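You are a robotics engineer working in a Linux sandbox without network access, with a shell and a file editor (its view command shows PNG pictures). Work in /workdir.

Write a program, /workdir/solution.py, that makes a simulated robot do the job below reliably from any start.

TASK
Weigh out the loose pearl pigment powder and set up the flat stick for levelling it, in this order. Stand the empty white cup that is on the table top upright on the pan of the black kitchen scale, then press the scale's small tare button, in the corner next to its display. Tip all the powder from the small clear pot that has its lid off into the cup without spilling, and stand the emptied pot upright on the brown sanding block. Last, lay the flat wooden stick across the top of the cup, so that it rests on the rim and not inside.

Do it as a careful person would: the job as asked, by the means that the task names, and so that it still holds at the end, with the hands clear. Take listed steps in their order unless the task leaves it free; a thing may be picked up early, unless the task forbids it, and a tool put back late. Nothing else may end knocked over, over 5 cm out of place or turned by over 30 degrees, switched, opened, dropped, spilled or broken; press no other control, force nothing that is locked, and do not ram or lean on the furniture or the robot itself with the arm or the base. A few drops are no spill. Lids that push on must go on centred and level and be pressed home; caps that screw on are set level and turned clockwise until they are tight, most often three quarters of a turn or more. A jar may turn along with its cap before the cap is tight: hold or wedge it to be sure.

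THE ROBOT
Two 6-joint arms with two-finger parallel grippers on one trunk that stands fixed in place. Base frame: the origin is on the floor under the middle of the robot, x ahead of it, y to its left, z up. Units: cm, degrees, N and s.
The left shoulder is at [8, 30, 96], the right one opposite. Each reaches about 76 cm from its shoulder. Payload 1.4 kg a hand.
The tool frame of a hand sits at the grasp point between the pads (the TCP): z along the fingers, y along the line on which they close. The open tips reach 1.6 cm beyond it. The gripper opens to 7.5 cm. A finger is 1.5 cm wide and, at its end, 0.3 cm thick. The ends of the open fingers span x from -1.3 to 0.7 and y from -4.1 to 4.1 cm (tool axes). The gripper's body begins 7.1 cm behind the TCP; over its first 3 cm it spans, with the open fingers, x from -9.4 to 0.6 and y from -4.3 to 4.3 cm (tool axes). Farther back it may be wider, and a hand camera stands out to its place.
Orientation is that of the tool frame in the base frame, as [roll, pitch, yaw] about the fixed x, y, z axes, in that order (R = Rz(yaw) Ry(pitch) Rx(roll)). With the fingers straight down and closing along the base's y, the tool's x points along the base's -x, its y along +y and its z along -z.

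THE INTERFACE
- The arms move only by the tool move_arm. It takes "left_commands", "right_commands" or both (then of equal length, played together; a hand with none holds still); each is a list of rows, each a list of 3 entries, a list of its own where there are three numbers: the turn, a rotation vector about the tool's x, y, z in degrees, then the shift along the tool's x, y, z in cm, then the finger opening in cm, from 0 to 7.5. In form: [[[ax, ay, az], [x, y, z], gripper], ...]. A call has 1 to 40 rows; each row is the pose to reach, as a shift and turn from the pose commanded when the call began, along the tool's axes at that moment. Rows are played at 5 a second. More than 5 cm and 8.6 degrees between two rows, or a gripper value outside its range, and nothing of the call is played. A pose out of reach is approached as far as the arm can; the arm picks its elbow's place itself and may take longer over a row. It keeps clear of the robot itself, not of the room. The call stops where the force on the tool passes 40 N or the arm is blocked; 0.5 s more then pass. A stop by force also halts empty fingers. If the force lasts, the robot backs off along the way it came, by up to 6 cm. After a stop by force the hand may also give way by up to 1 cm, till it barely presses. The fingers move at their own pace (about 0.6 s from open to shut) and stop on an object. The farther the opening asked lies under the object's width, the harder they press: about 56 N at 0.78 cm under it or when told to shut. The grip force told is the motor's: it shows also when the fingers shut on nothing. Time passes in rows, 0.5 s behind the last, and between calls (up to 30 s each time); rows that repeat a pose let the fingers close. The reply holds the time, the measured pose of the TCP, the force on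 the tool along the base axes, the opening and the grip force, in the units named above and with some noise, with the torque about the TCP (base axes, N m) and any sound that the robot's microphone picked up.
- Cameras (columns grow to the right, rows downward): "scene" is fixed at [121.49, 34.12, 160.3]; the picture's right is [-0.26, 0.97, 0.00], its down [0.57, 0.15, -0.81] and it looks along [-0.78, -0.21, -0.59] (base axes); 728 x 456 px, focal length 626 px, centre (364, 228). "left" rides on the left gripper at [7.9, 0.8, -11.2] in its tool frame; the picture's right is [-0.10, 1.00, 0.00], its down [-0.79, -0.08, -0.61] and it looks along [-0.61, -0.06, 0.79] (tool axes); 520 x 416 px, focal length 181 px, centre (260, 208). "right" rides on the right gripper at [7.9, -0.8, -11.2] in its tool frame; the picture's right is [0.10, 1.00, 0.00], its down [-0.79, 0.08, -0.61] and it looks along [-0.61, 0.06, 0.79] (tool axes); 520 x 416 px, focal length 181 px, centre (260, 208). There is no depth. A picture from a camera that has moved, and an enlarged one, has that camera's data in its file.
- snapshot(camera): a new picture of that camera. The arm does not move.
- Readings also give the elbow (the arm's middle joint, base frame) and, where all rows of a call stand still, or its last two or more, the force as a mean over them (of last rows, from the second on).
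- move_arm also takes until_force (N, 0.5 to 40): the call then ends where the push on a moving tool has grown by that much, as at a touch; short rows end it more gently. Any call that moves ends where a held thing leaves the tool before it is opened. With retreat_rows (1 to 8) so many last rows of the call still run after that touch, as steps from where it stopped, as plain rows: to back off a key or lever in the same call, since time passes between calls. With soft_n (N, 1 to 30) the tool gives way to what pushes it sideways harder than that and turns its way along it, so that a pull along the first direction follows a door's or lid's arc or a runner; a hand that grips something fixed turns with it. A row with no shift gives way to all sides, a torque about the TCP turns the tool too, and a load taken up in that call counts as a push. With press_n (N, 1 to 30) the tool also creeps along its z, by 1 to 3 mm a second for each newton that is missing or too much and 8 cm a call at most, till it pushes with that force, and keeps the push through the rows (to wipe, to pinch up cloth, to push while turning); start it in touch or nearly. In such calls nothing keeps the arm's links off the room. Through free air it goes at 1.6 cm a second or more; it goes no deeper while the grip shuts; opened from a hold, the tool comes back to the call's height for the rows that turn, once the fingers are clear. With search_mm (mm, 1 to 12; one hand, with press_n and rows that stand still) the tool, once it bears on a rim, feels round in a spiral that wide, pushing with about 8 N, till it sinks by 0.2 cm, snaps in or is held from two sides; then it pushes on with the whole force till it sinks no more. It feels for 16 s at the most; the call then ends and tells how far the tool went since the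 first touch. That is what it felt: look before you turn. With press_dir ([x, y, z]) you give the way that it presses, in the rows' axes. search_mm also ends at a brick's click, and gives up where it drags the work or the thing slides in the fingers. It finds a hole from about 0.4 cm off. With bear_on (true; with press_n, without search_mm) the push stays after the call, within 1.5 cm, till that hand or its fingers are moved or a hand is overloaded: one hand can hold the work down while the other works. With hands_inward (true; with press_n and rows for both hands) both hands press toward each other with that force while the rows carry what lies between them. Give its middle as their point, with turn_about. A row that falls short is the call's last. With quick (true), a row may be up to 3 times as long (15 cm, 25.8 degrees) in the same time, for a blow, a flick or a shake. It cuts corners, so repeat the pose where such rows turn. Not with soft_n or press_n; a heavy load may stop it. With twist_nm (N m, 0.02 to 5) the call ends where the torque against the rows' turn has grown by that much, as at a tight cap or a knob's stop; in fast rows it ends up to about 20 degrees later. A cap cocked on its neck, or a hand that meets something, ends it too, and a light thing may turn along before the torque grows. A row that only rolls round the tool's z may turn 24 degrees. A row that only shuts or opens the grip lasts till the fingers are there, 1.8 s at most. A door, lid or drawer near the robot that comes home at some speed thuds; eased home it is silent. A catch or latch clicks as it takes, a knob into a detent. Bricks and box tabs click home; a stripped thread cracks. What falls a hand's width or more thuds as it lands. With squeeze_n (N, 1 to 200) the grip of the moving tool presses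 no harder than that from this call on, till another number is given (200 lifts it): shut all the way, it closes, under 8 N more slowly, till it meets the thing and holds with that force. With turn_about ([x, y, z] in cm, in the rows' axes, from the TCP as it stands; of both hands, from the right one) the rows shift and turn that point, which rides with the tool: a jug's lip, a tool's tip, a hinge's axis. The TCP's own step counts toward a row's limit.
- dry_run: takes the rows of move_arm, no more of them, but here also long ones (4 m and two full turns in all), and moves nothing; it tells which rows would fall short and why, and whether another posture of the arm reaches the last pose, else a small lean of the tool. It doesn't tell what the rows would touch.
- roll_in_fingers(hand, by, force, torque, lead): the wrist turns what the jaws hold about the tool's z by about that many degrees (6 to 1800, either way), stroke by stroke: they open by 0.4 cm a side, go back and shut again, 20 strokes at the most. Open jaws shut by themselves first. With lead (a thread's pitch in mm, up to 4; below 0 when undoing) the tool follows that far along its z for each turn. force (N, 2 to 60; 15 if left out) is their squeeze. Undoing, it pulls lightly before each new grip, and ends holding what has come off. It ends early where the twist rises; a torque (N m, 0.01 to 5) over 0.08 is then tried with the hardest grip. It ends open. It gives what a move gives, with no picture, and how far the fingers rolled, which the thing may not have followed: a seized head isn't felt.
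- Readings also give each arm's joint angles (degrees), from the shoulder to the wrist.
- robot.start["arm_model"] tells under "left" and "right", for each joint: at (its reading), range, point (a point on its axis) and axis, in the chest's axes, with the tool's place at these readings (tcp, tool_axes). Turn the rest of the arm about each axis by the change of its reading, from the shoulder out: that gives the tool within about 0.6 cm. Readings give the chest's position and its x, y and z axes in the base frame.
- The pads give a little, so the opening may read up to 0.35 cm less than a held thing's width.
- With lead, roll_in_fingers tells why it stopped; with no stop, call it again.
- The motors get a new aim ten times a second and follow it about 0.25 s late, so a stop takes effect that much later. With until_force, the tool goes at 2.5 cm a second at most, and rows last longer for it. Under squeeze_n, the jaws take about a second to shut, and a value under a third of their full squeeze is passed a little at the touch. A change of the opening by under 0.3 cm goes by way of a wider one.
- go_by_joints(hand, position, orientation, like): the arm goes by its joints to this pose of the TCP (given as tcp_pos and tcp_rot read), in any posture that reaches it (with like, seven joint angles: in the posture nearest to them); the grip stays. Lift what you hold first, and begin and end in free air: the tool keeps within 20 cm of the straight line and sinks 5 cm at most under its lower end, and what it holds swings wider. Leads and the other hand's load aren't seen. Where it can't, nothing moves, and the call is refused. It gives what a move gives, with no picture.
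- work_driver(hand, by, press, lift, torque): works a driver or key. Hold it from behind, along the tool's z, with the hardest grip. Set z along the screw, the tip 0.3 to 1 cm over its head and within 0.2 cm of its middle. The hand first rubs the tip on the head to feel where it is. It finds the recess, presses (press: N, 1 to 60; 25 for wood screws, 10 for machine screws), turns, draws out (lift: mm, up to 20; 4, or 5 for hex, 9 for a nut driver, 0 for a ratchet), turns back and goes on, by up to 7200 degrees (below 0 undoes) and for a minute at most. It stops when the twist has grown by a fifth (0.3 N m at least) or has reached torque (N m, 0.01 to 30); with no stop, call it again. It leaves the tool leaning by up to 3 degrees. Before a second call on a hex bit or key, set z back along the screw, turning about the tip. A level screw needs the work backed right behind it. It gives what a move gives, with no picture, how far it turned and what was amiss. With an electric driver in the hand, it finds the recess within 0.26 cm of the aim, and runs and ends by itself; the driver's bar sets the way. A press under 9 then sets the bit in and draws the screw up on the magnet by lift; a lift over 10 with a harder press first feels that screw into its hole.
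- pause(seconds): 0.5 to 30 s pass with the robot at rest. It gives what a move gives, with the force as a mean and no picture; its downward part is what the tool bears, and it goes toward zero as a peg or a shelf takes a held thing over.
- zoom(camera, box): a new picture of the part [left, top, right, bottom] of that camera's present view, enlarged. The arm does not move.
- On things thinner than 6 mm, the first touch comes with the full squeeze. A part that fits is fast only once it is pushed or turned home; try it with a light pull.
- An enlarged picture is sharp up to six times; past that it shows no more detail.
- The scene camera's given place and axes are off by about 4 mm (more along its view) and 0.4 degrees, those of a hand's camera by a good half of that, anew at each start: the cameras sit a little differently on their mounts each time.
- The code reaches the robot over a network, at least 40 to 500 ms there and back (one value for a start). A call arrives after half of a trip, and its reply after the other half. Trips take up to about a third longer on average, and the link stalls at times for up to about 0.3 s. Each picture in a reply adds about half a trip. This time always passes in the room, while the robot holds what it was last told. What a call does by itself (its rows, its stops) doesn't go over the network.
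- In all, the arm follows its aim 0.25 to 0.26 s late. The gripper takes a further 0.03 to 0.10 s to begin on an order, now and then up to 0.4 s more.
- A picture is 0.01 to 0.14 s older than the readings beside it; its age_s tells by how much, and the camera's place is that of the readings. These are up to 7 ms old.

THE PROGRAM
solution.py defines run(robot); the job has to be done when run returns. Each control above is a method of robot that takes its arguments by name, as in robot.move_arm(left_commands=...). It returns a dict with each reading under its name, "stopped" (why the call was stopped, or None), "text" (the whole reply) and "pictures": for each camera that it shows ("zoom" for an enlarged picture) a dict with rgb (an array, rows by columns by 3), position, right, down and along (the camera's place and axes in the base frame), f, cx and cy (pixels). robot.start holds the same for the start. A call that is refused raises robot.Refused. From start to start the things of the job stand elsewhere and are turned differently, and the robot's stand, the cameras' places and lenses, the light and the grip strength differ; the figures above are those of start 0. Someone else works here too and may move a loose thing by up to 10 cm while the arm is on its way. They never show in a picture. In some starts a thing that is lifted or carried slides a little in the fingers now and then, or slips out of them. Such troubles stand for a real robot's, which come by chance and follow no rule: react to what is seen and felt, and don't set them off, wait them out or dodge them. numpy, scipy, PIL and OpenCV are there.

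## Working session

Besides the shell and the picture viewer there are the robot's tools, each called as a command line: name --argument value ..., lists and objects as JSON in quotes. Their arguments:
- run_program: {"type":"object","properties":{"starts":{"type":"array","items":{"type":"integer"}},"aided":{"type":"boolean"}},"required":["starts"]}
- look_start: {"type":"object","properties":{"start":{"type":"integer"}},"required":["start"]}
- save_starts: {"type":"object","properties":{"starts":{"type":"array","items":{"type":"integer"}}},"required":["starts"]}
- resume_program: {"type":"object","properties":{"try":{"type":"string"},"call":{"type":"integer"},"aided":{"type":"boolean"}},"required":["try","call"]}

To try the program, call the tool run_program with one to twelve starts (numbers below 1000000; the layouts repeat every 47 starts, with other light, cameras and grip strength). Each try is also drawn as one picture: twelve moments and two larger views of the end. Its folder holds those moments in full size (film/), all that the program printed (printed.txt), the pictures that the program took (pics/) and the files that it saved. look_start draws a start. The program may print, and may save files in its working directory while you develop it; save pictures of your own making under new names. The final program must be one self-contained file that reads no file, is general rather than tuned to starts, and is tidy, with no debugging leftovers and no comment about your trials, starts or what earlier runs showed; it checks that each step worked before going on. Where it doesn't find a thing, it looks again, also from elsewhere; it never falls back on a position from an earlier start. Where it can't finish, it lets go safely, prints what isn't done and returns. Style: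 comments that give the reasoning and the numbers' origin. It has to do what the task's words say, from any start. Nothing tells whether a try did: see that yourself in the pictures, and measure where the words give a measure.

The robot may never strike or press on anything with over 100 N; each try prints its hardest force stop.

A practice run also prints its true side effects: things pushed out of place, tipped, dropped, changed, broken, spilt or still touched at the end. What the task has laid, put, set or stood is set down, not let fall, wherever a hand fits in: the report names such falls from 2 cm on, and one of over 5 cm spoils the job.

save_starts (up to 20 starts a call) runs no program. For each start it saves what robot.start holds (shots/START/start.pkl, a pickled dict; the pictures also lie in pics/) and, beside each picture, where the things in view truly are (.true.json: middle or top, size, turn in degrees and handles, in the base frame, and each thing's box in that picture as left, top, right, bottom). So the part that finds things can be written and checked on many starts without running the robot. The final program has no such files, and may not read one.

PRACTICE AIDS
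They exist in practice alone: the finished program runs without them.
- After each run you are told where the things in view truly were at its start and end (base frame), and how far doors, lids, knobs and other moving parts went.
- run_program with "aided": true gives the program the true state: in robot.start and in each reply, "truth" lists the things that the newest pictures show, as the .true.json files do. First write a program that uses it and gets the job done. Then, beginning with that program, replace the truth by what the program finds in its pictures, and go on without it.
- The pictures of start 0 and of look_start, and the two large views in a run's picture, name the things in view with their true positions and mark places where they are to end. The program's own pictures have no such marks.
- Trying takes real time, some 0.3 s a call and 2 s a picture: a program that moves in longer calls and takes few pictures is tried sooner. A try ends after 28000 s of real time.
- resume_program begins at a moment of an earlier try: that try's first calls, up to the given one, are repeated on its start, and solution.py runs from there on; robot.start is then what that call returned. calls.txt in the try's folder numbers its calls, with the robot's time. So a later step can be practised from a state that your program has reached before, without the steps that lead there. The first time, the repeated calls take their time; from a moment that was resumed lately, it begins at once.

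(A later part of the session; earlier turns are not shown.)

```bash
cd /workdir && cat dev/parts/40_plan.py dev/parts/42_pour.py dev/parts/80_eyes.py
```

```text
def clearance(points, radii, things, bench=True, weight=1.0):
    """Least distance, for each set of balls, to the things and the bench."""
    least = np.minimum(points[..., 2] - BENCH if bench else 99, FAR - points[..., 0])
    for thing in things:
        least = np.minimum(least, thing.distance(points))
    return ((least - radii) * weight).min(-1)


def rate(arm, frames, gap, things):
    """(room in the reach, clearance) of tool poses of any leading shape."""
    flat = frames.reshape(-1, 4, 4)
    ease, clear = arm.ease(flat), np.full(len(flat), -9.0)
    if (ease > 0).any():
        points, radii = arm.balls(flat[ease > 0], gap)
        clear[ease > 0] = clearance(points, radii, things, weight=np.where(radii < 0.5, 2.2, 1))
    return ease.reshape(frames.shape[:-2]), clear.reshape(frames.shape[:-2])


def cost_of(arm, ways, gap, things, want=2.0, need=0.4):
    """Cost of each way (n, m, 4, 4): infinite if out of reach or too tight."""
    ease, clear = (a.min(-1) for a in rate(arm, ways, gap, things))
    cost = 3 * np.clip(1 - ease, 0, 1) ** 2 + 10 * np.clip((want - clear) / (want - need), 0, 1) ** 2
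    return np.where((ease > 0.1) & (clear > need), cost, np.inf)


def route(arm, goal, things):
    """Joint readings that take the empty hand to a pose clear of everything."""
    start, end = arm.q, arm.readings_for(goal)
    random = np.random.default_rng(0)
    middle = start + np.multiply.outer([1 / 3, 2 / 3], end - start)
    t = np.linspace(0, 1, 13)[1:, None]
    ends = clearance(*arm.balls(arm.true_pose(np.array([start, end])), arm.grip), things)
    best = None
    for spread in (0, 8, 16, 30):
        vias = (middle + spread * random.normal(size=(120 if spread else 1, 2, 6))).clip(arm.low + 4, arm.high - 4)
        vias[..., 2] = vias[..., 2].clip(min(22, start[2], end[2]))
        keys = np.concatenate([np.broadcast_to(start, (len(vias), 1, 6)), vias, np.broadcast_to(end, (len(vias), 1, 6))], 1)
        ways = (keys[:, :-1, None] + t * np.diff(keys, axis=1)[:, :, None]).reshape(len(vias), -1, 6)
        frames = arm.true_pose(ways.reshape(-1, 6))
        clear = clearance(*arm.balls(frames, arm.grip), things).reshape(len(vias), -1)
        places = frames[:, :3, 3].reshape(len(vias), -1, 3)
        from_start = np.linalg.norm(places - arm.now[:3, 3], axis=2)
        to_end = np.linalg.norm(places - goal[:3, 3], axis=2)
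        wanted = np.minimum(3.5, np.minimum(ends[0] + 0.15 * from_start, ends[1] + 0.15 * to_end))
        lack = (wanted - clear).clip(0).max(1)
        cost = 100 * lack + np.linalg.norm(np.diff(keys, axis=1), axis=2).sum(1) / 3
        k = cost.argmin()
        if best is None or cost[k] < best[0]:
            best = cost[k], lack[k], clear[k].min(), ways[k]
        if best[1] < 0.3:
            break
    note("route", arm.side, np.array(best[:3]), ends)
    if best[2] < min(0.8, ends.min() - 0.2):
        raise Trouble("no clear way for the %s arm" % arm.side)
    return thinned(arm, best[3])


def thinned(arm, joints):
    """Drop the joint steps that are much shorter than a row."""
    frames, keep, last = arm.forward(joints), [], arm.forward(arm.q)
    for k, frame in enumerate(frames):
        if len(line(last, frame, 1.5)) > 1 or k == len(frames) - 1:
            keep.append(k)
            last = frame
    return joints[keep]


class Grip:
    """Ways of holding a thing. `ways` are tool poses in its frame, from the grip back to a stand-off."""

    def __init__(self, use):
        if use == "cup":
            side, pitch = grid([-1, 1], np.arange(30, 81, 2.5)).T
            holds = pose(about(0, -side * 6) @ pointing(0 * pitch, pitch),
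                         np.stack([0 * side, 4.1 * side, 9.5 - np.interp(pitch, [45, 70], [1.3, 0.7])], 1))
            away = np.multiply.outer([0, 1.5, 3, 4.5], (-0.4, 0, 1))
            self.cost, self.opening, self.squeeze, self.held = pitch / 4, 3.0, 20, (0.15, 1.2)
        elif use == "pour":
            pitch = np.array([90.0, 82, 75])
            holds = pose(pointing(0 * pitch, pitch), (-0.4, 0, 1.8))
            away = np.array([(0, 0, 0), (-2, 0, 0.5), (-4, 0, 1.5), (-6, 0, 3)])
            self.cost, self.opening, self.squeeze, self.held = 0 * pitch, 7.5, 25, (4.3, 6.0)
        elif use == "pot":
            pitch = np.arange(30, 66, 2.5)
            holds = pose(pointing(0 * pitch, pitch), (-0.5, 0, 2.3))
            away = np.multiply.outer([0, 1.5, 3, 4.5], (-0.7, 0, 1))
            self.cost, self.opening, self.squeeze, self.held = abs(pitch - 50) / 10, 7.5, 25, (4.3, 6.0)
        else:
            yaw, roll = grid(np.arange(-90, 91, 15), [-90, 90]).T
            holds = pose(pointing(yaw, 90 + 0 * yaw, roll), (-8.3, 0, 0.3))
            away = np.array([0, -1.5, -3.5, -5.5])[:, None] * heading(yaw)[:, None] + np.multiply.outer([0, 0, 0.3, 2], UP)
            self.cost, self.opening, self.squeeze, self.held = abs(yaw) / 90, 3.0, 20, (-1, 0.6)
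        self.ways = shifted(holds[:, None], away)

    def holds(self, gap):
        return self.held[0] < gap < self.held[1]


def plan_carry(arm, thing, hold, goal, things):
    """(cost, tool poses) that lift a held thing, swing it round the arm's base and bring it down to `goal`."""
    plans = [(np.inf, None)]
    a, b = thing.frame @ hold, goal @ hold
    floor = max([BENCH] + [t.top[2] for t in things if t.distance(thing.foot * (1, 1, 0) + t.top[2] * UP) < 1])
    for rise in (1.8, 3.5, 5.5, 8, 11, 15):
        level = max(floor, goal[2, 3]) + rise
        tops = [shifted(a, (level - thing.foot[2]) * UP), shifted(b, (level - goal[2, 3]) * UP)]
        swings = [bearing(top[:3, 3] - arm.base) for top in tops]
        n = int(np.linalg.norm((b - a)[:3, 3]) / 1.5 + np.linalg.norm(turn_of(np.linalg.inv(a) @ b)) / 6) + 2
        unswung = [pose(about(2, -swing)) @ shifted(top, -arm.base) for top, swing in zip(tops, swings)]
        over = pose(about(2, np.linspace(*swings, n + 1)[1:]), arm.base) @ blend(*unswung, n)
        way = np.concatenate([line(a, tops[0]), over, line(tops[1], shifted(b, 1.5 * UP))])
        cost = cost_of(arm, way[None], 2 * thing.size[1] * (thing.kind == "pot"), things)[0]
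        if np.isfinite(cost):
            clear, slid = (clearance(apply(poses @ np.linalg.inv(hold), thing.solid(1.5)), 0, things, bench=False)
                           for poses in (way, shifted(over, -2.2 * UP)))
            wanted = np.minimum(1.3, 0.4 * np.linalg.norm(way[:, None, :3, 3] - [a[:3, 3], b[:3, 3]], axis=2).min(1))
            cost += rise / 2 + 20 * (wanted - clear).clip(0).max() + 3 * max(0, 1.3 - slid.min())
            plans.append((cost if clear.min() > -0.2 else np.inf, np.concatenate([line(a, tops[0]), over])))
    return min(plans, key=lambda plan: plan[0])


def plan_put(arm, thing, way, opening, spot, things):
    """(cost, carry, tool poses from the release back) to stand a held thing upright on a spot."""
    yaws = np.arange(-180, 180, 10) + thing.yaw
    goals = pose(about(2, yaws), spot)
    puts = goals[:, None] @ way
    costs = cost_of(arm, puts, opening, things) + abs(yaws - thing.yaw) / 90
    plans = [(np.inf, None, None)]
    for k in np.argsort(costs)[:min(4, np.isfinite(costs).sum())]:
        cost, carry = plan_carry(arm, thing, way[0], goals[k], things)
        plans.append((costs[k] + cost, carry, puts[k]))
    return min(plans, key=lambda plan: plan[0])


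def plan_take(arms, thing, grip, things, then):
    """(arm, the thing's turn, way): the grip that is cheapest together with what follows, `then(arm, thing, way)`."""
    plans = []
    for arm in arms:
        if thing.kind in ROUND:
            yaws = np.arange(-70, 71, 10) + bearing(thing.foot - arm.base)
        else:
            yaws = np.array([0, 180]) + thing.yaw
        frames = pose(about(2, yaws), thing.foot)
        picks = frames[:, None, None] @ grip.ways
        costs = cost_of(arm, picks, grip.opening, things) + grip.cost + np.linalg.norm(thing.foot - arm.base) / 15
        costs += abs(wrap(bearing(picks[..., 0, :3, 2]) - bearing(thing.foot - arm.base))) / 90
        for j, way in enumerate(grip.ways):
            i = costs[:, j].argmin()
            if np.isfinite(costs[i, j]):
                turned = Thing(thing.kind, frames[i])
                plans.append((costs[i, j] + then(arm, turned, way), arm, turned, way))
    return cheapest(plans, "no arm can both take the %s and bring it where it is to go" % thing.kind)


def cheapest(plans, complaint):
    plans = [p for p in plans if np.isfinite(p[0])]
    if not plans:
        raise Trouble(complaint)
    best = min(plans, key=lambda p: p[0])
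    note("plan", best[0], best[1].side, "of", len(plans))
    return best[1:]


def plan_press(arms, button, things):
    plans = []
    for arm in arms:
        yaw, pitch = grid(np.arange(-90, 91, 10) + bearing(button - arm.base), np.arange(0, 46, 5)).T
        axes = pointing(yaw, pitch)
        tips = pose(axes, button - axes @ np.array([0.2, 0, 1.6]))
        ways = shifted(tips[:, None], np.multiply.outer([0, 1, 2.5, 4], UP))
        cost = cost_of(arm, ways, 0.0, things, want=1.7, need=1.0)
        cost = cost + abs(pitch - 10) / 10 + abs(yaw - bearing(button - arm.base)) / 60
        plans.append((cost.min(), arm, ways[cost.argmin()]))
    return cheapest(plans, "no arm can reach the tare button")

MOUTH = 2.45


def tipped(cup, tilt, side, yaw, height):
    """Pot poses with the lowest point of the lip `height` over the cup's rim."""
    axes = about(2, yaw) @ turn(tilt[..., None] * heading(side + 90))
    lip = (axes @ (MOUTH * heading(side) + SIZES["pot"][2] * UP)[..., None])[..., 0]
    short = np.interp(tilt, [110, 180], [0.7, MOUTH])
    height = np.maximum(height, 1.8 + 4.4 * np.cos(np.radians(tilt)))
    spout = cup.top + height[..., None] * UP - short[..., None] * heading(yaw + side)
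    return pose(axes, spout - lip), spout


def plan_pour(arm, hold, cup, things):
    """(cost, tool poses 10 degrees apart) from upright beside the cup to as near upside down as the arm can."""
    tilts, sides = np.arange(0, 171, 10.0), np.arange(-75, 76, 7.5)
    yaws = np.arange(-120, 121, 10.0) + bearing(cup.foot - arm.base)
    cells = grid(tilts, sides, yaws)
    cost, heights = np.full(len(cells), np.inf), np.zeros(len(cells))
    for height in (2.0, 3.0, 4.0, 5.0, 6.5):
        todo = np.flatnonzero(cost > 0.25 * height)
        pots, spouts = tipped(cup, *cells[todo].T, height)
        ease = arm.ease(pots @ hold)
        todo, pots, spouts, ease = (a[ease > 0.3] for a in (todo, pots, spouts, ease))
        if not len(todo):
            continue
        points, radii = arm.balls(pots @ hold, 5.4)
        clear = clearance(points, radii, things)
        offset = points - spouts[:, None]
        stream = (np.hypot(np.hypot(offset[..., 0], offset[..., 1]), offset[..., 2].clip(0) * 3) - radii).min(1)
        flowing = cells[todo, 0] >= 70
        here = (0.25 * height + 2 * np.clip(2 - clear, 0, 2) ** 2 + np.clip(1 - ease, 0, 1)
                + flowing * 2 * np.clip(2.0 - stream, 0, 2) ** 2)
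        here[(clear < 1.0) | (flowing & (stream < 1.0))] = np.inf
        better = here < cost[todo]
        cost[todo[better]], heights[todo[better]] = here[better], height
    poses = tipped(cup, *cells.T, heights)[0] @ hold
    joints = arm.inverse(poses)[0].reshape(len(tilts), -1, 6)
    cost, poses = cost.reshape(len(tilts), -1), poses.reshape(len(tilts), -1, 4, 4)
    turns = cells[:cost.shape[1], 1:]
    apart = abs(turns[:, None] - turns).max(2) > 20
    totals, came = [cost[0]], []
    for k in range(1, len(tilts)):
        options = np.where(apart, np.inf, totals[-1][:, None] + cdist(joints[k - 1], joints[k], "sqeuclidean") / 400)
        totals.append(cost[k] + options.min(0))
        came.append(options.argmin(0))
    worth = [total.min() - 0.7 * tilt for total, tilt in zip(totals, tilts)]
    last = int(np.argmin(worth))
    if tilts[last] < 130 or np.isinf(worth[last]):
        return np.inf, None
    chain = [totals[last].argmin()]
    for options in came[:last][::-1]:
        chain.append(options[chain[-1]])
    return worth[last], poses[np.arange(last + 1), chain[::-1]]


MIDDLE = np.array([55.0, 0, BENCH])


class Eyes:
    """Keeps `things`, the last seen pose of everything on the bench."""

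    def __init__(self, robot, arms):
        self.robot, self.arms, self.things = robot, arms, {}
        self.cal = Calibration(arms)
        self.size = np.array(robot.start["pictures"]["scene"]["rgb"].shape[1::-1] * 2)

    def others(self, name=None):
        return [thing for key, thing in self.things.items() if key != name]

    def zoom(self, box):
        return self.robot.zoom(camera="scene", box=[float(b) for b in box])["pictures"]["zoom"]

    def scene_view(self, picture):
        return View(picture, lambda given: given @ self.cal.scene)

    def whole(self):
        return self.scene_view(mosaic([self.zoom(self.size * [i, j, i + 1, j + 1] / 2) for j in (0, 1) for i in (0, 1)]))

    def close_up(self, point, radius):
        whole = self.scene_view(self.robot.start["pictures"]["scene"])
        pixel, depth = whole.project(point)
        half = radius * whole.lens[0, 0] / depth
        pixel = pixel.clip(0, self.size[:2])
        return self.scene_view(self.zoom(np.clip(np.r_[pixel - half, pixel + half], 0, self.size)))

    def hand_view(self, arm, learn=True):
        picture = self.robot.snapshot(camera=arm.side)["pictures"][arm.side]
        seat = np.linalg.inv(arm.forward(arm.q))
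        view = View(picture, lambda given: arm.now @ seat @ given @ arm.mount)
        self.veil([view])
        if learn and self.cal.add(arm, view) and self.cal.count(arm) >= 3:
            self.cal.solve()
            view.frame = arm.now @ seat @ view.given @ arm.mount
        return view

    def views(self, point, arm=None, learn=True, radius=16):
        """The hand's picture comes first, since it may improve the scene camera's calibration too."""
        return ([self.hand_view(arm, learn)] if arm else []) + [self.close_up(point, radius)]

    def veil(self, views, name=None):
        """Mark what the arms, and the things but the named one, hide in these views."""
        solids = [apply(thing.frame, thing.solid()) for thing in self.others(name)]
        bodies = [arm.body() for arm in self.arms] + [(points, np.full(len(points), 0.7)) for points in solids]
        for view in views:
            view.cover(*(np.concatenate(part) for part in zip(*bodies)))

    def chart(self, view):
        self.veil([view])
        self.cal.map = BenchMap(view)

    def seek(self, name, views, centre=MIDDLE, radius=75, enough=None):
        """Search these views for a thing that stands; True if it is there."""
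        kind, old = name.split()[0], self.things.get(name)
        self.veil(views, name)
        found = search(kind, centre, radius, views, self.others(name), self.cal.map.front)
        note("seek", name, [(t.foot, round(float(t.score), 2)) for t in found[:1]], [round(float(t.score), 2) for t in found[:3]])
        found = [thing.turned_like(old) if old else thing for thing in found if thing.score > ENOUGH[kind]]
        if enough:
            found = [thing for thing in found if thing.shift_from(old) < 1.5 or thing.score > enough]
        if found:
            self.things[name] = found[0]
        return bool(found)

    def look(self, name, views):
        """Look within 12 cm of where a thing was. True: seen; None: its place is hidden; False: gone."""
        old = self.things[name]
        if self.seek(name, views, old.foot, 12, SURE):
            return True
        return None if likeness(old.kind, old.frame[None], views)[1][0] < 0.45 else False

    def in_hand(self, name, expected, tool, views):
        """The pose of a held thing; None if it does not show between the fingers."""
        self.veil(views, name)
        thing = search_held(name, expected, tool, views)
        note("in hand", name, thing.foot, (np.linalg.inv(expected) @ thing.frame)[:3, 3], turn_of(np.linalg.inv(expected) @ thing.frame), round(float(thing.score), 2))
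        return thing if thing.score > ENOUGH[name] else None

    def display(self):
        """The figures on the scale's display as a flat picture; None if they are hidden."""
        scale = self.things["scale"]
        view = self.close_up(scale.at(DISPLAY), 6)
        self.veil([view], "scale")
        points = apply(scale.frame, DISPLAY + grid(np.linspace(-0.9, 0.9, 19), np.linspace(-2.5, 2.5, 51), [0]))
        pixels, seen = view.sees(points.reshape(19, 51, 3))
        return cv2.remap(view.colour[..., 1], pixels, None, cv2.INTER_LINEAR) if seen.all() else None
```

```bash
cd /workdir && cat dev/parts/90_job.py dev/note.py dev/hooks.py
```

```text
PARK = np.array([75.0, -25, 95, 70, 90, 0])


class Job:
    def __init__(self, robot):
        self.arms = [Arm(robot, side) for side in ("left", "right")]
        self.eyes = Eyes(robot, self.arms)
        self.things, self.others = self.eyes.things, self.eyes.others
        self.arm = self.name = self.grip = self.way = self.first_way = self.home = None
        self.faint = set()

    def parked(self, arm):
        return PARK * [arm.out * arm.axes[0, 2], 1, 1, 1, 1, 1]

    def move(self, arm, goal):
        if not play({arm: route(arm, goal, self.others())}):
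            raise Trouble("the %s arm was stopped on its way" % arm.side)

    def park(self, arms):
        for arm in arms:
            if abs(arm.q - self.parked(arm)).max() > 10:
                self.move(arm, arm.true_pose(self.parked(arm)))

    def travel(self, arm, goal):
        self.park([other for other in self.arms if other is not arm])
        self.move(arm, goal)

    def wake(self):
        play({arm: arm.readings_for(line(arm.now, shifted(arm.now, max(0.0, 101 - arm.now[2, 3]) * UP), 2.5)) for arm in self.arms})
        folded = {arm: np.r_[arm.q[0], PARK[1:]] for arm in self.arms}
        play({arm: thinned(arm, np.r_[np.linspace(arm.q, q, 30), np.linspace(q, self.parked(arm), 30)]) for arm, q in folded.items()})

    def overhead(self, arm, places):
        """Hand pictures from above the bench."""
        middle = bearing(self.things["scale"].foot - arm.base) * 0.8 if "scale" in self.things else -20 * arm.out
        for swing, distance, yaw, roll in places:
            goals = (arm.polar(middle + swing, distance, 113, pitch, yaw, roll) for pitch in range(10, 90, 5))
            self.travel(arm, next(goal for goal in goals if arm.ease(goal) > 1.2))
            yield self.eyes.hand_view(arm)

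    def prepare(self):
        self.wake()
        whole = self.eyes.whole()
        self.eyes.chart(whole)
        for name in ("tin 1", "tin 2", "cup", "scale", "stick", "block", "lid", "pot"):
            self.eyes.seek(name, [whole])
        self.eyes.chart(whole)
        for arm in self.arms:
            list(self.overhead(arm, [(0, 36, 0, 0), (-12, 44, -30, -70), (-10, 60, 0, -85), (-8, 38, -35, 20),
                                     (10, 38, 35, -20), (12, 44, 30, 70), (0, 60, 0, 85)]))
            if self.eyes.cal.count(arm) < 3:
                raise Trouble("the %s hand's camera cannot be matched to the bench" % arm.side)
        self.park(self.arms)
        whole.frame = whole.given @ self.eyes.cal.scene
        for name, thing in list(self.things.items()):
            self.eyes.seek(name, [whole], thing.foot, 3)
        for name in ("cup", "scale", "stick", "block", "pot"):
            if name not in self.things:
                self.find(name)

    def find(self, name):
        """Look all over the bench with the arms out of the way, then from above with each hand."""
        self.park(self.arms)
        if name in self.things and self.eyes.look(name, self.eyes.views(self.things[name].top)):
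            return
        if self.eyes.seek(name, [self.eyes.whole()]):
            return
        for arm in self.arms:
            for view in self.overhead(arm, [(0, 36, 0, 0), (0, 58, 0, 0), (30 * arm.out, 48, 0, 0)]):
                if self.eyes.seek(name, [view], arm.now[:3, 3], 35):
                    return
        raise Trouble("the %s is nowhere to be seen" % name)

    def see(self, name, arm=None):
        if not self.eyes.look(name, self.eyes.views(self.things[name].top, arm, learn=False)):
            self.find(name)
        return self.things[name]

    def still_there(self, name, views):
        """True: a thing is within 1.5 cm of where it was; False: it is seen elsewhere; None: it is missing."""
        old = self.things[name]
        if self.eyes.look(name, views) is False and name not in self.faint:
            return None
        return bool(self.things[name].shift_from(old) < 1.5)

    def find_missing(self, name):
        """If a thing that did not show from close by has not moved, only the close view was poor."""
        old = self.things[name]
        self.find(name)
        if self.things[name].shift_from(old) < 1:
            self.faint.add(name)

    def take(self, name, grip, then):
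        """Pick a thing up and lift it a little."""
        for _ in range(7):
            arm, self.things[name], way = plan_take(self.arms, self.things[name], grip, self.others(name), then)
            if abs(arm.gap - grip.opening) > 0.3:
                arm.fingers(grip.opening, 2)
            self.travel(arm, self.things[name].frame @ way[-1])
            there = self.still_there(name, self.eyes.views(self.things[name].top, arm))
            if there:
                arm.go(*(self.things[name].frame @ way[:0:-1]))
                arm.go(self.things[name].frame @ way[0], step=0.5, within=0.2)
                there = self.still_there(name, self.eyes.views(self.things[name].top, arm, learn=False))
                if there and arm.settle(self.things[name].frame @ way[0], 0.35) and self.lift(arm, name, grip, way):
                    self.faint.discard(name)
                    return
                self.withdraw(arm, grip, way)
                self.see(name, arm)
            elif there is None:
                self.find_missing(name)
        raise Trouble("the %s could not be picked up" % name)

    def lift(self, arm, name, grip, way):
        """Shut the fingers and lift; True if the thing came along."""
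        thing = self.things[name]
        arm.fingers(0, 5, grip.squeeze, 3)
        note("gap", arm.gap)
        if not grip.holds(arm.gap):
            return False
        self.arm, self.name, self.grip, self.home = arm, name, grip, thing.foot
        self.way = self.first_way = regripped(way, np.linalg.inv(thing.frame) @ arm.now)
        self.carry(line(arm.now, shifted(arm.now, 2 * UP), 0.6))
        views = self.eyes.views(thing.top, arm, learn=False)
        seen = self.feel(views)
        left = likeness(thing.kind, thing.frame[None], views)[0][0]
        note("left behind", left)
        if left < max(ENOUGH[thing.kind], seen):
            return True
        self.name, self.things[name] = None, thing
        arm.go(thing.frame @ way[0], step=0.6)
        return False

    def feel(self, views):
        """Update the pose of the held thing and the grip on it; returns how well it shows."""
        expected = Thing(self.name, self.arm.now @ np.linalg.inv(self.way[0]), -1)
        thing = self.things[self.name] = self.eyes.in_hand(self.name, expected.frame, self.arm.now, views) or expected
        self.way = regripped(self.way, np.linalg.inv(thing.frame) @ self.arm.now)
        return thing.score

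    def carry(self, poses):
        done = self.arm.follow(poses)
        self.things[self.name] = Thing(self.name, self.arm.now @ np.linalg.inv(self.way[0]))
        if "left the tool" in self.arm.reply["text"] or not self.grip.holds(self.arm.gap):
            raise Lost()
        if not done:
            raise Hindered()

    def withdraw(self, arm, grip, way):
        """Open and go back the way the hand came to a thing."""
        if arm.grip != grip.opening:
            arm.fingers(grip.opening, 2, steps=4)
        arm.go(*(arm.now @ np.linalg.inv(way[0]) @ way[1:]), step=0.8)

    def put(self, spot, target=None):
        """Stand the held thing on `spot()`, a place that belongs to the thing named `target`."""
        arm, name = self.arm, self.name
        for _ in range(4):
            carry = plan_put(arm, self.things[name], self.way, self.grip.opening, spot(), self.others(name))[1]
            if carry is None:
                self.way = regripped(self.first_way, pose(self.first_way[0, :3, :3], self.way[0, :3, 3]))
                thing = Thing(name, arm.now @ np.linalg.inv(self.way[0]))
                carry = plan_put(arm, thing, self.way, self.grip.opening, spot(), self.others(name))[1]
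            if carry is None:
                raise Hindered()
            self.carry(carry)
            views = self.eyes.views((spot() + self.things[name].top) / 2, arm, radius=18)
            self.feel(views)
            if target is None or self.arrived(target, views):
                break
        else:
            raise Hindered()
        thing = Thing(name, pose(about(2, self.things[name].yaw), spot()))
        if arm.ease(thing.frame @ self.way[0]) < -0.5:
            self.way = regripped(self.first_way, pose(self.first_way[0, :3, :3], self.way[0, :3, 3]))
        goal = shifted(thing.frame @ self.way[0], 0.2 * UP)
        self.carry(line(arm.now, shifted(goal, 1.2 * UP)))
        arm.settle(shifted(goal, 1.2 * UP), 0.4)
        arm.go(goal, step=0.35, within=0.3)
        self.name, self.things[name] = None, thing
        self.withdraw(arm, self.grip, self.way)

    def arrived(self, target, views):
        there = self.still_there(target, views)
        if there is None:
            raise Hindered(target)
        return there

    def recover(self):
        """After a slip: open, rise clear and find the thing again."""
        name, self.name = self.name, None
        note("LOST", name, self.arm.reply["stopped"], self.arm.gap)
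        self.arm.fingers(self.grip.opening, 2)
        self.withdraw(self.arm, self.grip, self.way)
        del self.things[name]
        self.find(name)

    def attempt(self, step, complaint):
        """Repeat a step that takes a thing and stands it down until it reports success."""
        for _ in range(5):
            try:
                try:
                    if step():
                        return
                except Hindered as missing:
                    note("HINDERED", missing.args)
                    self.put(lambda: self.home)
                    for name in missing.args:
                        self.find_missing(name)
            except Lost:
                self.recover()
        raise Trouble(complaint)

    def bring(self, name, target, point, done):
        """Move a thing to a point of another one, until `done(thing, target)` shows."""
        grip = Grip(name)

        def spot():
            return self.things[target].at(point)

        def then(arm, thing, way):
            return plan_put(arm, thing, way, grip.opening, spot(), self.others(name))[0]

        def step():
            self.take(name, grip, then)
            self.put(spot, target)
            return done(self.see(name, self.arm), self.things[target])

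        self.attempt(step, "the %s does not stay on the %s" % (name, target))

    def place_cup(self):
        self.bring("cup", "scale", PAN, cup_on_pan)

    def tare(self):
        for depth in (0.6, 0.8, 1.0, 1.2):
            button = self.things["scale"].at(BUTTON)
            arm, way = plan_press(self.arms, button, self.others("scale"))
            if arm.grip:
                arm.fingers(0, 4, 10)
            self.travel(arm, way[-1])
            there = self.still_there("scale", self.eyes.views(self.things["scale"].top, arm))
            if there is None:
                self.find_missing("scale")
            if not there:
                continue
            way = shifted(way, self.things["scale"].at(BUTTON) - button)
            arm.go(way[1], step=0.8, within=0.2)
            arm.go(shifted(way[0], -depth * UP), step=0.3)
            clicked = "click" in arm.reply["text"]
            note("pressed", (arm.now - way[0])[:3, 3], clicked)
            arm.go(way[-1])
            if clicked or "click" in arm.reply["text"]:
                return
        raise Trouble("the tare button gave no click")

    def plan_tipping(self, arm, pot, way):
        cost, poses = plan_pour(arm, way[0], self.things["cup"], self.others("pot"))
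        if poses is None:
            return cost, None, None
        more, carry = plan_carry(arm, pot, way[0], shifted(poses[0] @ np.linalg.inv(way[0]), -1.8 * UP), self.others("pot"))
        return cost + more, carry, poses

    def tip(self):
        """Take the pot, turn it upside down over the cup and stand it back."""
        if not cup_on_pan(self.things["cup"], self.things["scale"], 3.5):
            self.place_cup()
        before = self.eyes.display()
        self.take("pot", Grip("pour"), lambda *given: self.plan_tipping(*given)[0])
        there = False
        for _ in range(5):
            _, carry, poses = self.plan_tipping(self.arm, self.things["pot"], self.way)
            if carry is None or slid(self.first_way, self.way) or not cup_on_pan(self.things["cup"], self.things["scale"], 3.5):
                raise Hindered()
            if there:
                break
            self.carry(carry)
            views = self.eyes.views(self.things["cup"].top, self.arm)
            self.feel(views)
            there = self.arrived("cup", views)
        else:
            raise Hindered()
        self.carry(np.concatenate([line(self.arm.now, poses[0]), poses[1:8]] + [blend(a, b, 3) for a, b in zip(poses[7:], poses[8:])]))
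        self.carry(poses[[-2, -3, -2, -1, -1] * 2])
        self.feel(self.eyes.views(self.things["cup"].top, self.arm, False, 12))
        emptied = upside_down_over(self.things["pot"], self.things["cup"])
        note("tipped", len(poses) * 10 - 10, (self.arm.now - poses[-1])[:3, 3], emptied)
        self.carry(poses[::-1])
        self.put(lambda: self.home)
        self.see("pot", self.arm)
        after = self.eyes.display()
        note("display", None if before is None or after is None else abs(before / before.mean() - after / after.mean()).max())
        return emptied

    def pour(self):
        self.attempt(self.tip, "the pot could not be emptied")

    def place_pot(self):
        self.bring("pot", "block", (0, 0, SIZES["block"][2]), pot_on_block)

    def place_stick(self):
        self.bring("stick", "cup", (0, 0, SIZES["cup"][2]), stick_on_rim)


def regripped(way, hold):
    """The same way back from another hold on the thing."""
    return shifted(hold, (way - way[0])[:, :3, 3])


def slid(old, new):
    change = np.linalg.inv(old[0]) @ new[0]
    return np.linalg.norm(change[:3, 3]) > 1.2 or np.linalg.norm(turn_of(change)) > 12


def cup_on_pan(cup, scale, within=2.0):
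    return np.linalg.norm(cup.foot - scale.at(PAN)) < within


def upside_down_over(pot, cup):
    return pot.frame[2, 2] < -0.7 and np.linalg.norm((pot.top - cup.top)[:2]) < 2.5


def pot_on_block(pot, block):
    return (abs((pot.foot - block.top) @ block.frame[:3, :3]) < (2.5, 1.2, 0.5)).all()


def stick_on_rim(stick, cup):
    return (abs((cup.top - stick.foot) @ stick.frame[:3, :3]) < (2.5, 1.5, 0.5)).all()


def run(robot):
    job = Job(robot)
    job.prepare()
    job.place_cup()
    job.tare()
    job.pour()
    job.place_pot()
    job.place_stick()
    job.park(job.arms)
    for name in ("cup", "pot", "stick"):
        job.see(name)

np.set_printoptions(linewidth=220, suppress=True, precision=2)
def note(*a):
    with open("log.txt", "a") as f:
        print(*a, file=f)


import pickle, zlib, traceback, time
class Spy:
    KIND = {'mixing cup':'cup','pearl pigment pot':'pot','gloss paint tin':'tin','sanding block':'block','stir stick':'stick','kitchen scale':'scale','lid':'lid'}
    def __init__(self, robot):
        self.robot, self.start, self.truth, self.n, self.clock = robot, robot.start, {}, 0, 0
        self.read(robot.start)
    def read(self, reply):
        self.clock = reply.get("clock", self.clock)
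        if "heard" in reply["text"]: note("  ", reply["text"][reply["text"].index("heard"):][:80])
        for t in reply.get("truth") or []:
            k = self.KIND.get(t["name"])
            if not k or t["centre"][0] > 88: continue
            if k == "tin": k += "L" if t["centre"][1] > self.truth.get("scale", [[0, 10]])[0][1] else "R"
            new = (np.array(t["centre"]), t["foot_top_z"], t["yaw"], t["tilt"])
            if k in self.truth and k[:3] != "tin" and (np.linalg.norm(new[0] - self.truth[k][0]) > 0.15 or abs(new[3] - self.truth[k][3]) > 1):
                note("    TRUTH", k, *new)
            self.truth[k] = new
    def __getattr__(self, name):
        def call(**k):
            self.n += 1
            r = getattr(self.robot, name)(**k); self.read(r); return r
        return call
def hook():
    seek, in_hand = Eyes.seek, Eyes.in_hand
    count = [0]
    def dump(self, what, name, views, args):
        count[0] += 1
        spy = self.robot; t = self.things.get(name)
        V = [(v.rgb, v.frame, v.lens, np.float16(v.depth)) for v in views]
        open("look%03d.pkl" % count[0], "wb").write(zlib.compress(pickle.dumps((what, name, V, args, {n: (x.kind, x.frame) for n, x in self.things.items()}, spy.truth)), 1))
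        return count[0]
    def err(self, name, t):
        T = self.robot.truth.get(name)
        return (t.foot + t.top) / 2 - T[0] if T and t else ""
    def seek2(self, name, views, *a):
        r = seek(self, name, views, *a)
        note("     #%d call %d t=%.0f err" % (dump(self, "seek", name, views, a), self.robot.n, self.robot.clock), err(self, name, self.things.get(name)))
        return r
    def in_hand2(self, name, expected, tool, views):
        r = in_hand(self, name, expected, tool, views)
        note("     #%d call %d t=%.0f err" % (dump(self, "hand", name, views, (expected, r and r.frame, tool)), self.robot.n, self.robot.clock), err(self, name, r), "expected err", err(self, name, Thing(name, expected)))
        return r
    Eyes.seek, Eyes.in_hand = seek2, in_hand2
hook()
_run = run
def run(robot):
    try:
        _run(Spy(robot))
    except Exception:
        note(traceback.format_exc()); print(traceback.format_exc()[-300:])
    note("END cpu", time.process_time())
```

```bash
cd /workdir && cat dev/load.py dev/dl.py dev/mock.py dev/pm.py dev/t5.py; ls runs | tail -40
```

```text
import glob,pickle,json,sys,time
sys.path.insert(0,'/workdir/dev')
from mont import mont
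def note(*a): pass
for f in sorted(glob.glob('/workdir/dev/parts/*.py')):
    if '90_' not in f: exec(compile(open(f).read(),f,'exec'))
np.set_printoptions(linewidth=220, suppress=True, precision=2)
KIND={'mixing cup':'cup','pearl pigment pot':'pot','gloss paint tin':'tin','sanding block':'block','stir stick':'stick','kitchen scale':'scale','lid':'lid'}
def probe(d):
    pics,q=pickle.load(open(d+'/views.pkl','rb')); P=[p for _,p,_ in pics]
    return mosaic([P[0],P[2],P[1],P[3]]),P[4:]
def u8(c): return np.ascontiguousarray(np.uint8((c*220).clip(0,255))[...,::-1])
def truth(s):
    T={}
    for c in ['scene']:
        for t in json.load(open(f'/workdir/shots/{s}/pics/000_{c}.true.json'))['things']:
            k=KIND.get(t['name'])
            if k and k not in('tin','lid'): T[k]=(np.array(t['centre'][:2]+t['foot_top_z'][:1]),0. if k=='scale' else t['yaw'])
    f=T['scale'][0]
    T['tinL']=(f+[-3,25,0],0); T['tinR']=(f+[4,-17,0],0); T['lid']=(f+[-9,-17,0],0)
    return T
def draw(im,v,t,col=(0,0,255)):
    e,pp=looks(t.kind,((v.eye-t.foot)@t.frame[:3,:3])[None]); e=e.reshape(-1,2,3)
    for a,b in v.project(apply(t.frame,e.reshape(-1,3)))[0].reshape(-1,2,2):
        m=a+(b-a)*.25; n=a+(b-a)*.75
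        if abs(m).max()<5000: cv2.line(im,tuple((m*16).astype(int).tolist()),tuple((n*16).astype(int).tolist()),col,1,cv2.LINE_AA,4)
    return im
def world(s):
    T=truth(s); st=pickle.load(open(f'/workdir/shots/{s}/start.pkl','rb'))
    class R: start=st
    return [Arm(R,x) for x in('left','right')],{n:Thing(n[:3] if n.startswith('tin') else n,pose(about(2,y),f)) for n,(f,y) in T.items()}
# show dumped looks: python3 dev/dl.py RUN:N RUN:N ...
exec(open('/workdir/dev/load.py').read())
import zlib
def dumped(run,n):
    d=glob.glob(f'/workdir/runs/{run}')[0]
    what,name,V,args,things,tr=pickle.loads(zlib.decompress(open(f'{d}/look{int(n):03d}.pkl','rb').read()))
    views=[]
    for rgb,frame,lens,depth in V:
        v=View.__new__(View); v.shape=rgb.shape[:2]; v.frame=v.given=frame; v.lens=lens; v.rgb=rgb; v.colour=np.float32(rgb)/200; v.depth=np.float32(depth); v.maps={}
        views.append(v)
    return what,name,views,args,{k:Thing(*t) for k,t in things.items()},tr
if __name__=='__main__':
    ims=[];lab=[]
    for a in sys.argv[1:]:
        if a.startswith('-'): continue
        r,n=a.split(':'); what,name,views,args,things,tr=dumped(r,n)
        for v in views:
            im=np.ascontiguousarray(v.rgb[...,::-1]).copy()
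            if '-h' in sys.argv: im[v.hidden]=im[v.hidden]*0.7+np.array([60,0,0])
            t=things.get(name)
            if what=='hand': t=Thing(t.kind,args[1] if args[1] is not None else args[0])
            if t and '-n' not in sys.argv: draw(im,v,t)
            if im.shape[1]>600 and im.shape[1]<800: im=im[:,79:649]
            ims.append(cv2.resize(im,(570,456))); lab.append(a+' '+name)
    mont(ims,min(len(ims),2 if len(ims)<=4 else 3 if len(ims)==6 and '-3' in sys.argv else 2),'/workdir/dev/m0.png',lab)
# kinematic mock with true-state perception: tests the flow only.  usage: mock.py start [event]
import sys,os
exec(open('/workdir/dev/load.py').read()); exec(compile(open('/workdir/dev/parts/90_job.py').read(),'90_job.py','exec'))
V=os.environ.get('V')
def note(*a):
    if V and 'settle' not in str(a[0]): print(*a)
s=int(sys.argv[1]); event=sys.argv[2] if len(sys.argv)>2 else ''
arms,W=world(s); W['tin 1']=W.pop('tinL'); W['tin 2']=W.pop('tinR'); A={a.side:a for a in arms}
class Refused(Exception): pass
class Robot:
    Refused=Refused
    start=arms[0].robot.start; t=0; pics=0; calls=0; held=None; done=False; low=9
    T={a.side:a.now for a in arms}; gap={'left':7.5,'right':7.5}
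    def reply(s,stopped=None,text=''):
        r=dict(s.start,stopped=stopped,text=text,clock=s.t)
        for k,T in s.T.items():
            r[k+'_tcp_pos']=T[:3,3]; r[k+'_tcp_rot']=Rotation.from_matrix(T[:3,:3]).as_euler('xyz',degrees=True); q=np.zeros(7); q[JOINTS]=A[k].inverse(T)[0]; r[k+'_joint angles']=q; r[k+'_finger_gap']=s.gap[k]
        return r
    def drop(s):
        t=W[s.held[0]]; z=max([BENCH]+[o.top[2] for n,o in W.items() if o is not t and o.top[2]<t.foot[2]+.3 and o.distance(t.foot*(1,1,0)+(o.top[2]-.05)*UP)<0])
        print('  release',s.held[0],t.foot,'fall %.1f'%(t.foot[2]-z)); W[s.held[0]]=Thing(t.kind,pose(about(2,t.yaw),(*t.foot[:2],z))); s.held=None
    def move_arm(s,left_commands=None,right_commands=None,**o):
        s.calls+=1; text=''
        for k,C in (('left',left_commands),('right',right_commands)):
            if not C: continue
            assert len(C)<=40; T0=s.T[k]; s.t+=(len(C)*.2+.7)/(2 if left_commands and right_commands else 1)
            for r,p,g in C:
                T=T0@pose(turn(r),p); d=np.linalg.inv(s.T[k])@T; assert np.linalg.norm(d[:3,3])<=5 and np.linalg.norm(turn_of(d))<=8.6
                if A[k].ease(T)<-.7: print('  out of reach',k,A[k].ease(T),T[:3,3])
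                s.T[k]=T
                if s.held and s.held[1]==k:
                    W[s.held[0]]=Thing(s.held[0],T@s.held[2])
                    if g>s.gap[k]+.2: s.drop(); s.gap[k]=g
                    elif event=='slip'+s.held[0] and not s.done and np.linalg.norm(T[:3,3]-s.held[3])>float(sys.argv[3]): s.done=True; s.drop(); s.gap[k]=0; return s.reply('left the tool','left the tool')
                else:
                    if g==0 and s.gap[k]>0:
                        for n,w in (('cup',.5),('pot',5.3),('stick',0.02)):
                            if W[n].distance(T[:3,3])<.6: s.held=(n,k,np.linalg.inv(T)@W[n].frame,T[:3,3]); g=w
                    s.gap[k]=g
                if event.startswith('move') and not s.done and s.calls>20 and np.linalg.norm(T[:3,3]-W[event[4:]].top)<20:
                    s.done=True; W[event[4:]]=Thing(event[4:],shifted(W[event[4:]].frame,np.array(eval(sys.argv[3]))))
                if np.linalg.norm(apply(T,[(.2,0,1.6)])[0]-W['scale'].at(BUTTON))<.5: text='heard: click'
                if s.calls>2:
                    c=clearance(*A[k].balls(T,s.gap[k]),[t for n,t in W.items() if t.distance(T[:3,3])>2.5 and not(s.held and s.held[0]==n)]); s.low=min(s.low,c)
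        return s.reply(text=text)
    def zoom(s,camera,box): s.pics+=1; assert min(box)>=0; return {'pictures':{'zoom':s.start['pictures']['scene']}}
    def snapshot(s,camera): s.pics+=1; return {'pictures':{camera:s.start['pictures'][camera]}}
def search(kind,centre,radius,views,others,front):
    return [Thing(kind,t.frame,.5) for n,t in W.items() if t.kind==kind and np.linalg.norm((t.foot-centre)[:2])<radius and not any(o.kind==kind and np.linalg.norm(o.foot-t.foot)<2 for o in others)]
def refine(kind,frame,views,spread): return Thing(kind,W[kind].frame,.5 if np.linalg.norm(W[kind].foot-frame[:3,3])<1 else -1).turned_like(Thing(kind,frame))
def search_held(kind,frame,tool,views): return Thing(kind,pose(frame[:3,:3],W[kind].foot),.5 if np.linalg.norm(W[kind].foot-frame[:3,3])<4 else -1)
def likeness(kind,frames,views,coarse=0): return np.array([.5 if np.linalg.norm(W[kind].foot-frames[0][:3,3])<1 else -.2]),np.ones(1)
Calibration.add=lambda *a:True; Calibration.count=lambda *a:5; Calibration.solve=lambda *a:0
class BenchMap:
    front=30
    def __init__(s,v): pass
View.cover=lambda *a:0
R=Robot(); run(R); print(s,event,'t %.0f calls %d pics %d least %.1f'%(R.t,R.calls,R.pics,R.low),cup_on_pan(W['cup'],W['scale']),pot_on_block(W['pot'],W['block']),stick_on_rim(W['stick'],W['cup']))
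import sys,glob; sys.path.insert(0,'/workdir/dev')
from mont import *
run=glob.glob(f'/workdir/runs/{sys.argv[1]}*')[0]; fs=sorted(glob.glob(run+'/pics/*.png'))
sel=sys.argv[2]; cols=int(sys.argv[3]); w=int(sys.argv[4]) if len(sys.argv)>4 else 1500//cols
if ':' in sel:
    a,b=sel.split(':'); fs=fs[int(a) if a else None:int(b) if b else None]
else: fs=[f for n in sel.split(',') for f in fs if int(f.split('/')[-1].split('_')[0])==int(n)]
ims=[]
for f in fs:
    i=cv2.imread(f)
    if i.shape[1]==728 and 'scene' not in f: i=i[:,79:649]
    ims.append(cv2.resize(i,(w,int(i.shape[0]*w/i.shape[1])),interpolation=cv2.INTER_AREA))
mont(ims,cols,'/workdir/dev/m0.png',[f.split('/')[-1][:-4] for f in fs])
# per-view score terms of the pot at its true (gauge-corrected) place
__name__='x'
exec(open('/workdir/dev/dl.py').read())
import os
def terms(kind,frame,view):
    frames=frame[None]
    eyes = ((view.eye - frames[:, :3, 3])[:, None] @ frames[:, :3, :3])[:, 0]
    per_cm = view.lens[0, 0] / np.linalg.norm(eyes)
    edges,paints=looks(kind,eyes); out=[]
    for name,share,points in paints:
        px,seen=view.sees(apply(frames,points)); v=cv2.remap(view.paint(name,per_cm),px,None,cv2.INTER_LINEAR); out.append((v*seen).sum()/max(1,seen.sum()))
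    s,c=likeness(kind,frames,[view])
    return 'px/cm %2.0f vis %.2f score %5.2f paints %s'%(per_cm,c[0],s[0],np.array(out))
for a in sys.argv[1:]:
    r,ns=a.split(':')
    for n in ns.split(','):
        what,name,views,args,things,tr=dumped(r,n)
        f=things[name].frame if what=='seek' else (args[1] if args[1] is not None else args[0])
        print(r,n,what,' | '.join(terms('pot',refine('pot',f,[v],[0,0,0,.15,.15,.1]).frame,v) for v in views))
007_start8
008_start7
009_start1
009_start14
009_start21
009_start23
009_start27
009_start33
009_start35
009_start37
009_start46
009_start5
010_start1
010_start14
010_start33
010_start5
011_start1
011_start14
011_start33
011_start5
012_start1
012_start14
012_start33
012_start5
013_start14
014_start5
015_start5
016_start5
017_start10
017_start12
017_start14
017_start19
017_start22
017_start24
017_start3
017_start33
017_start41
017_start46
017_start8
017_start9
```

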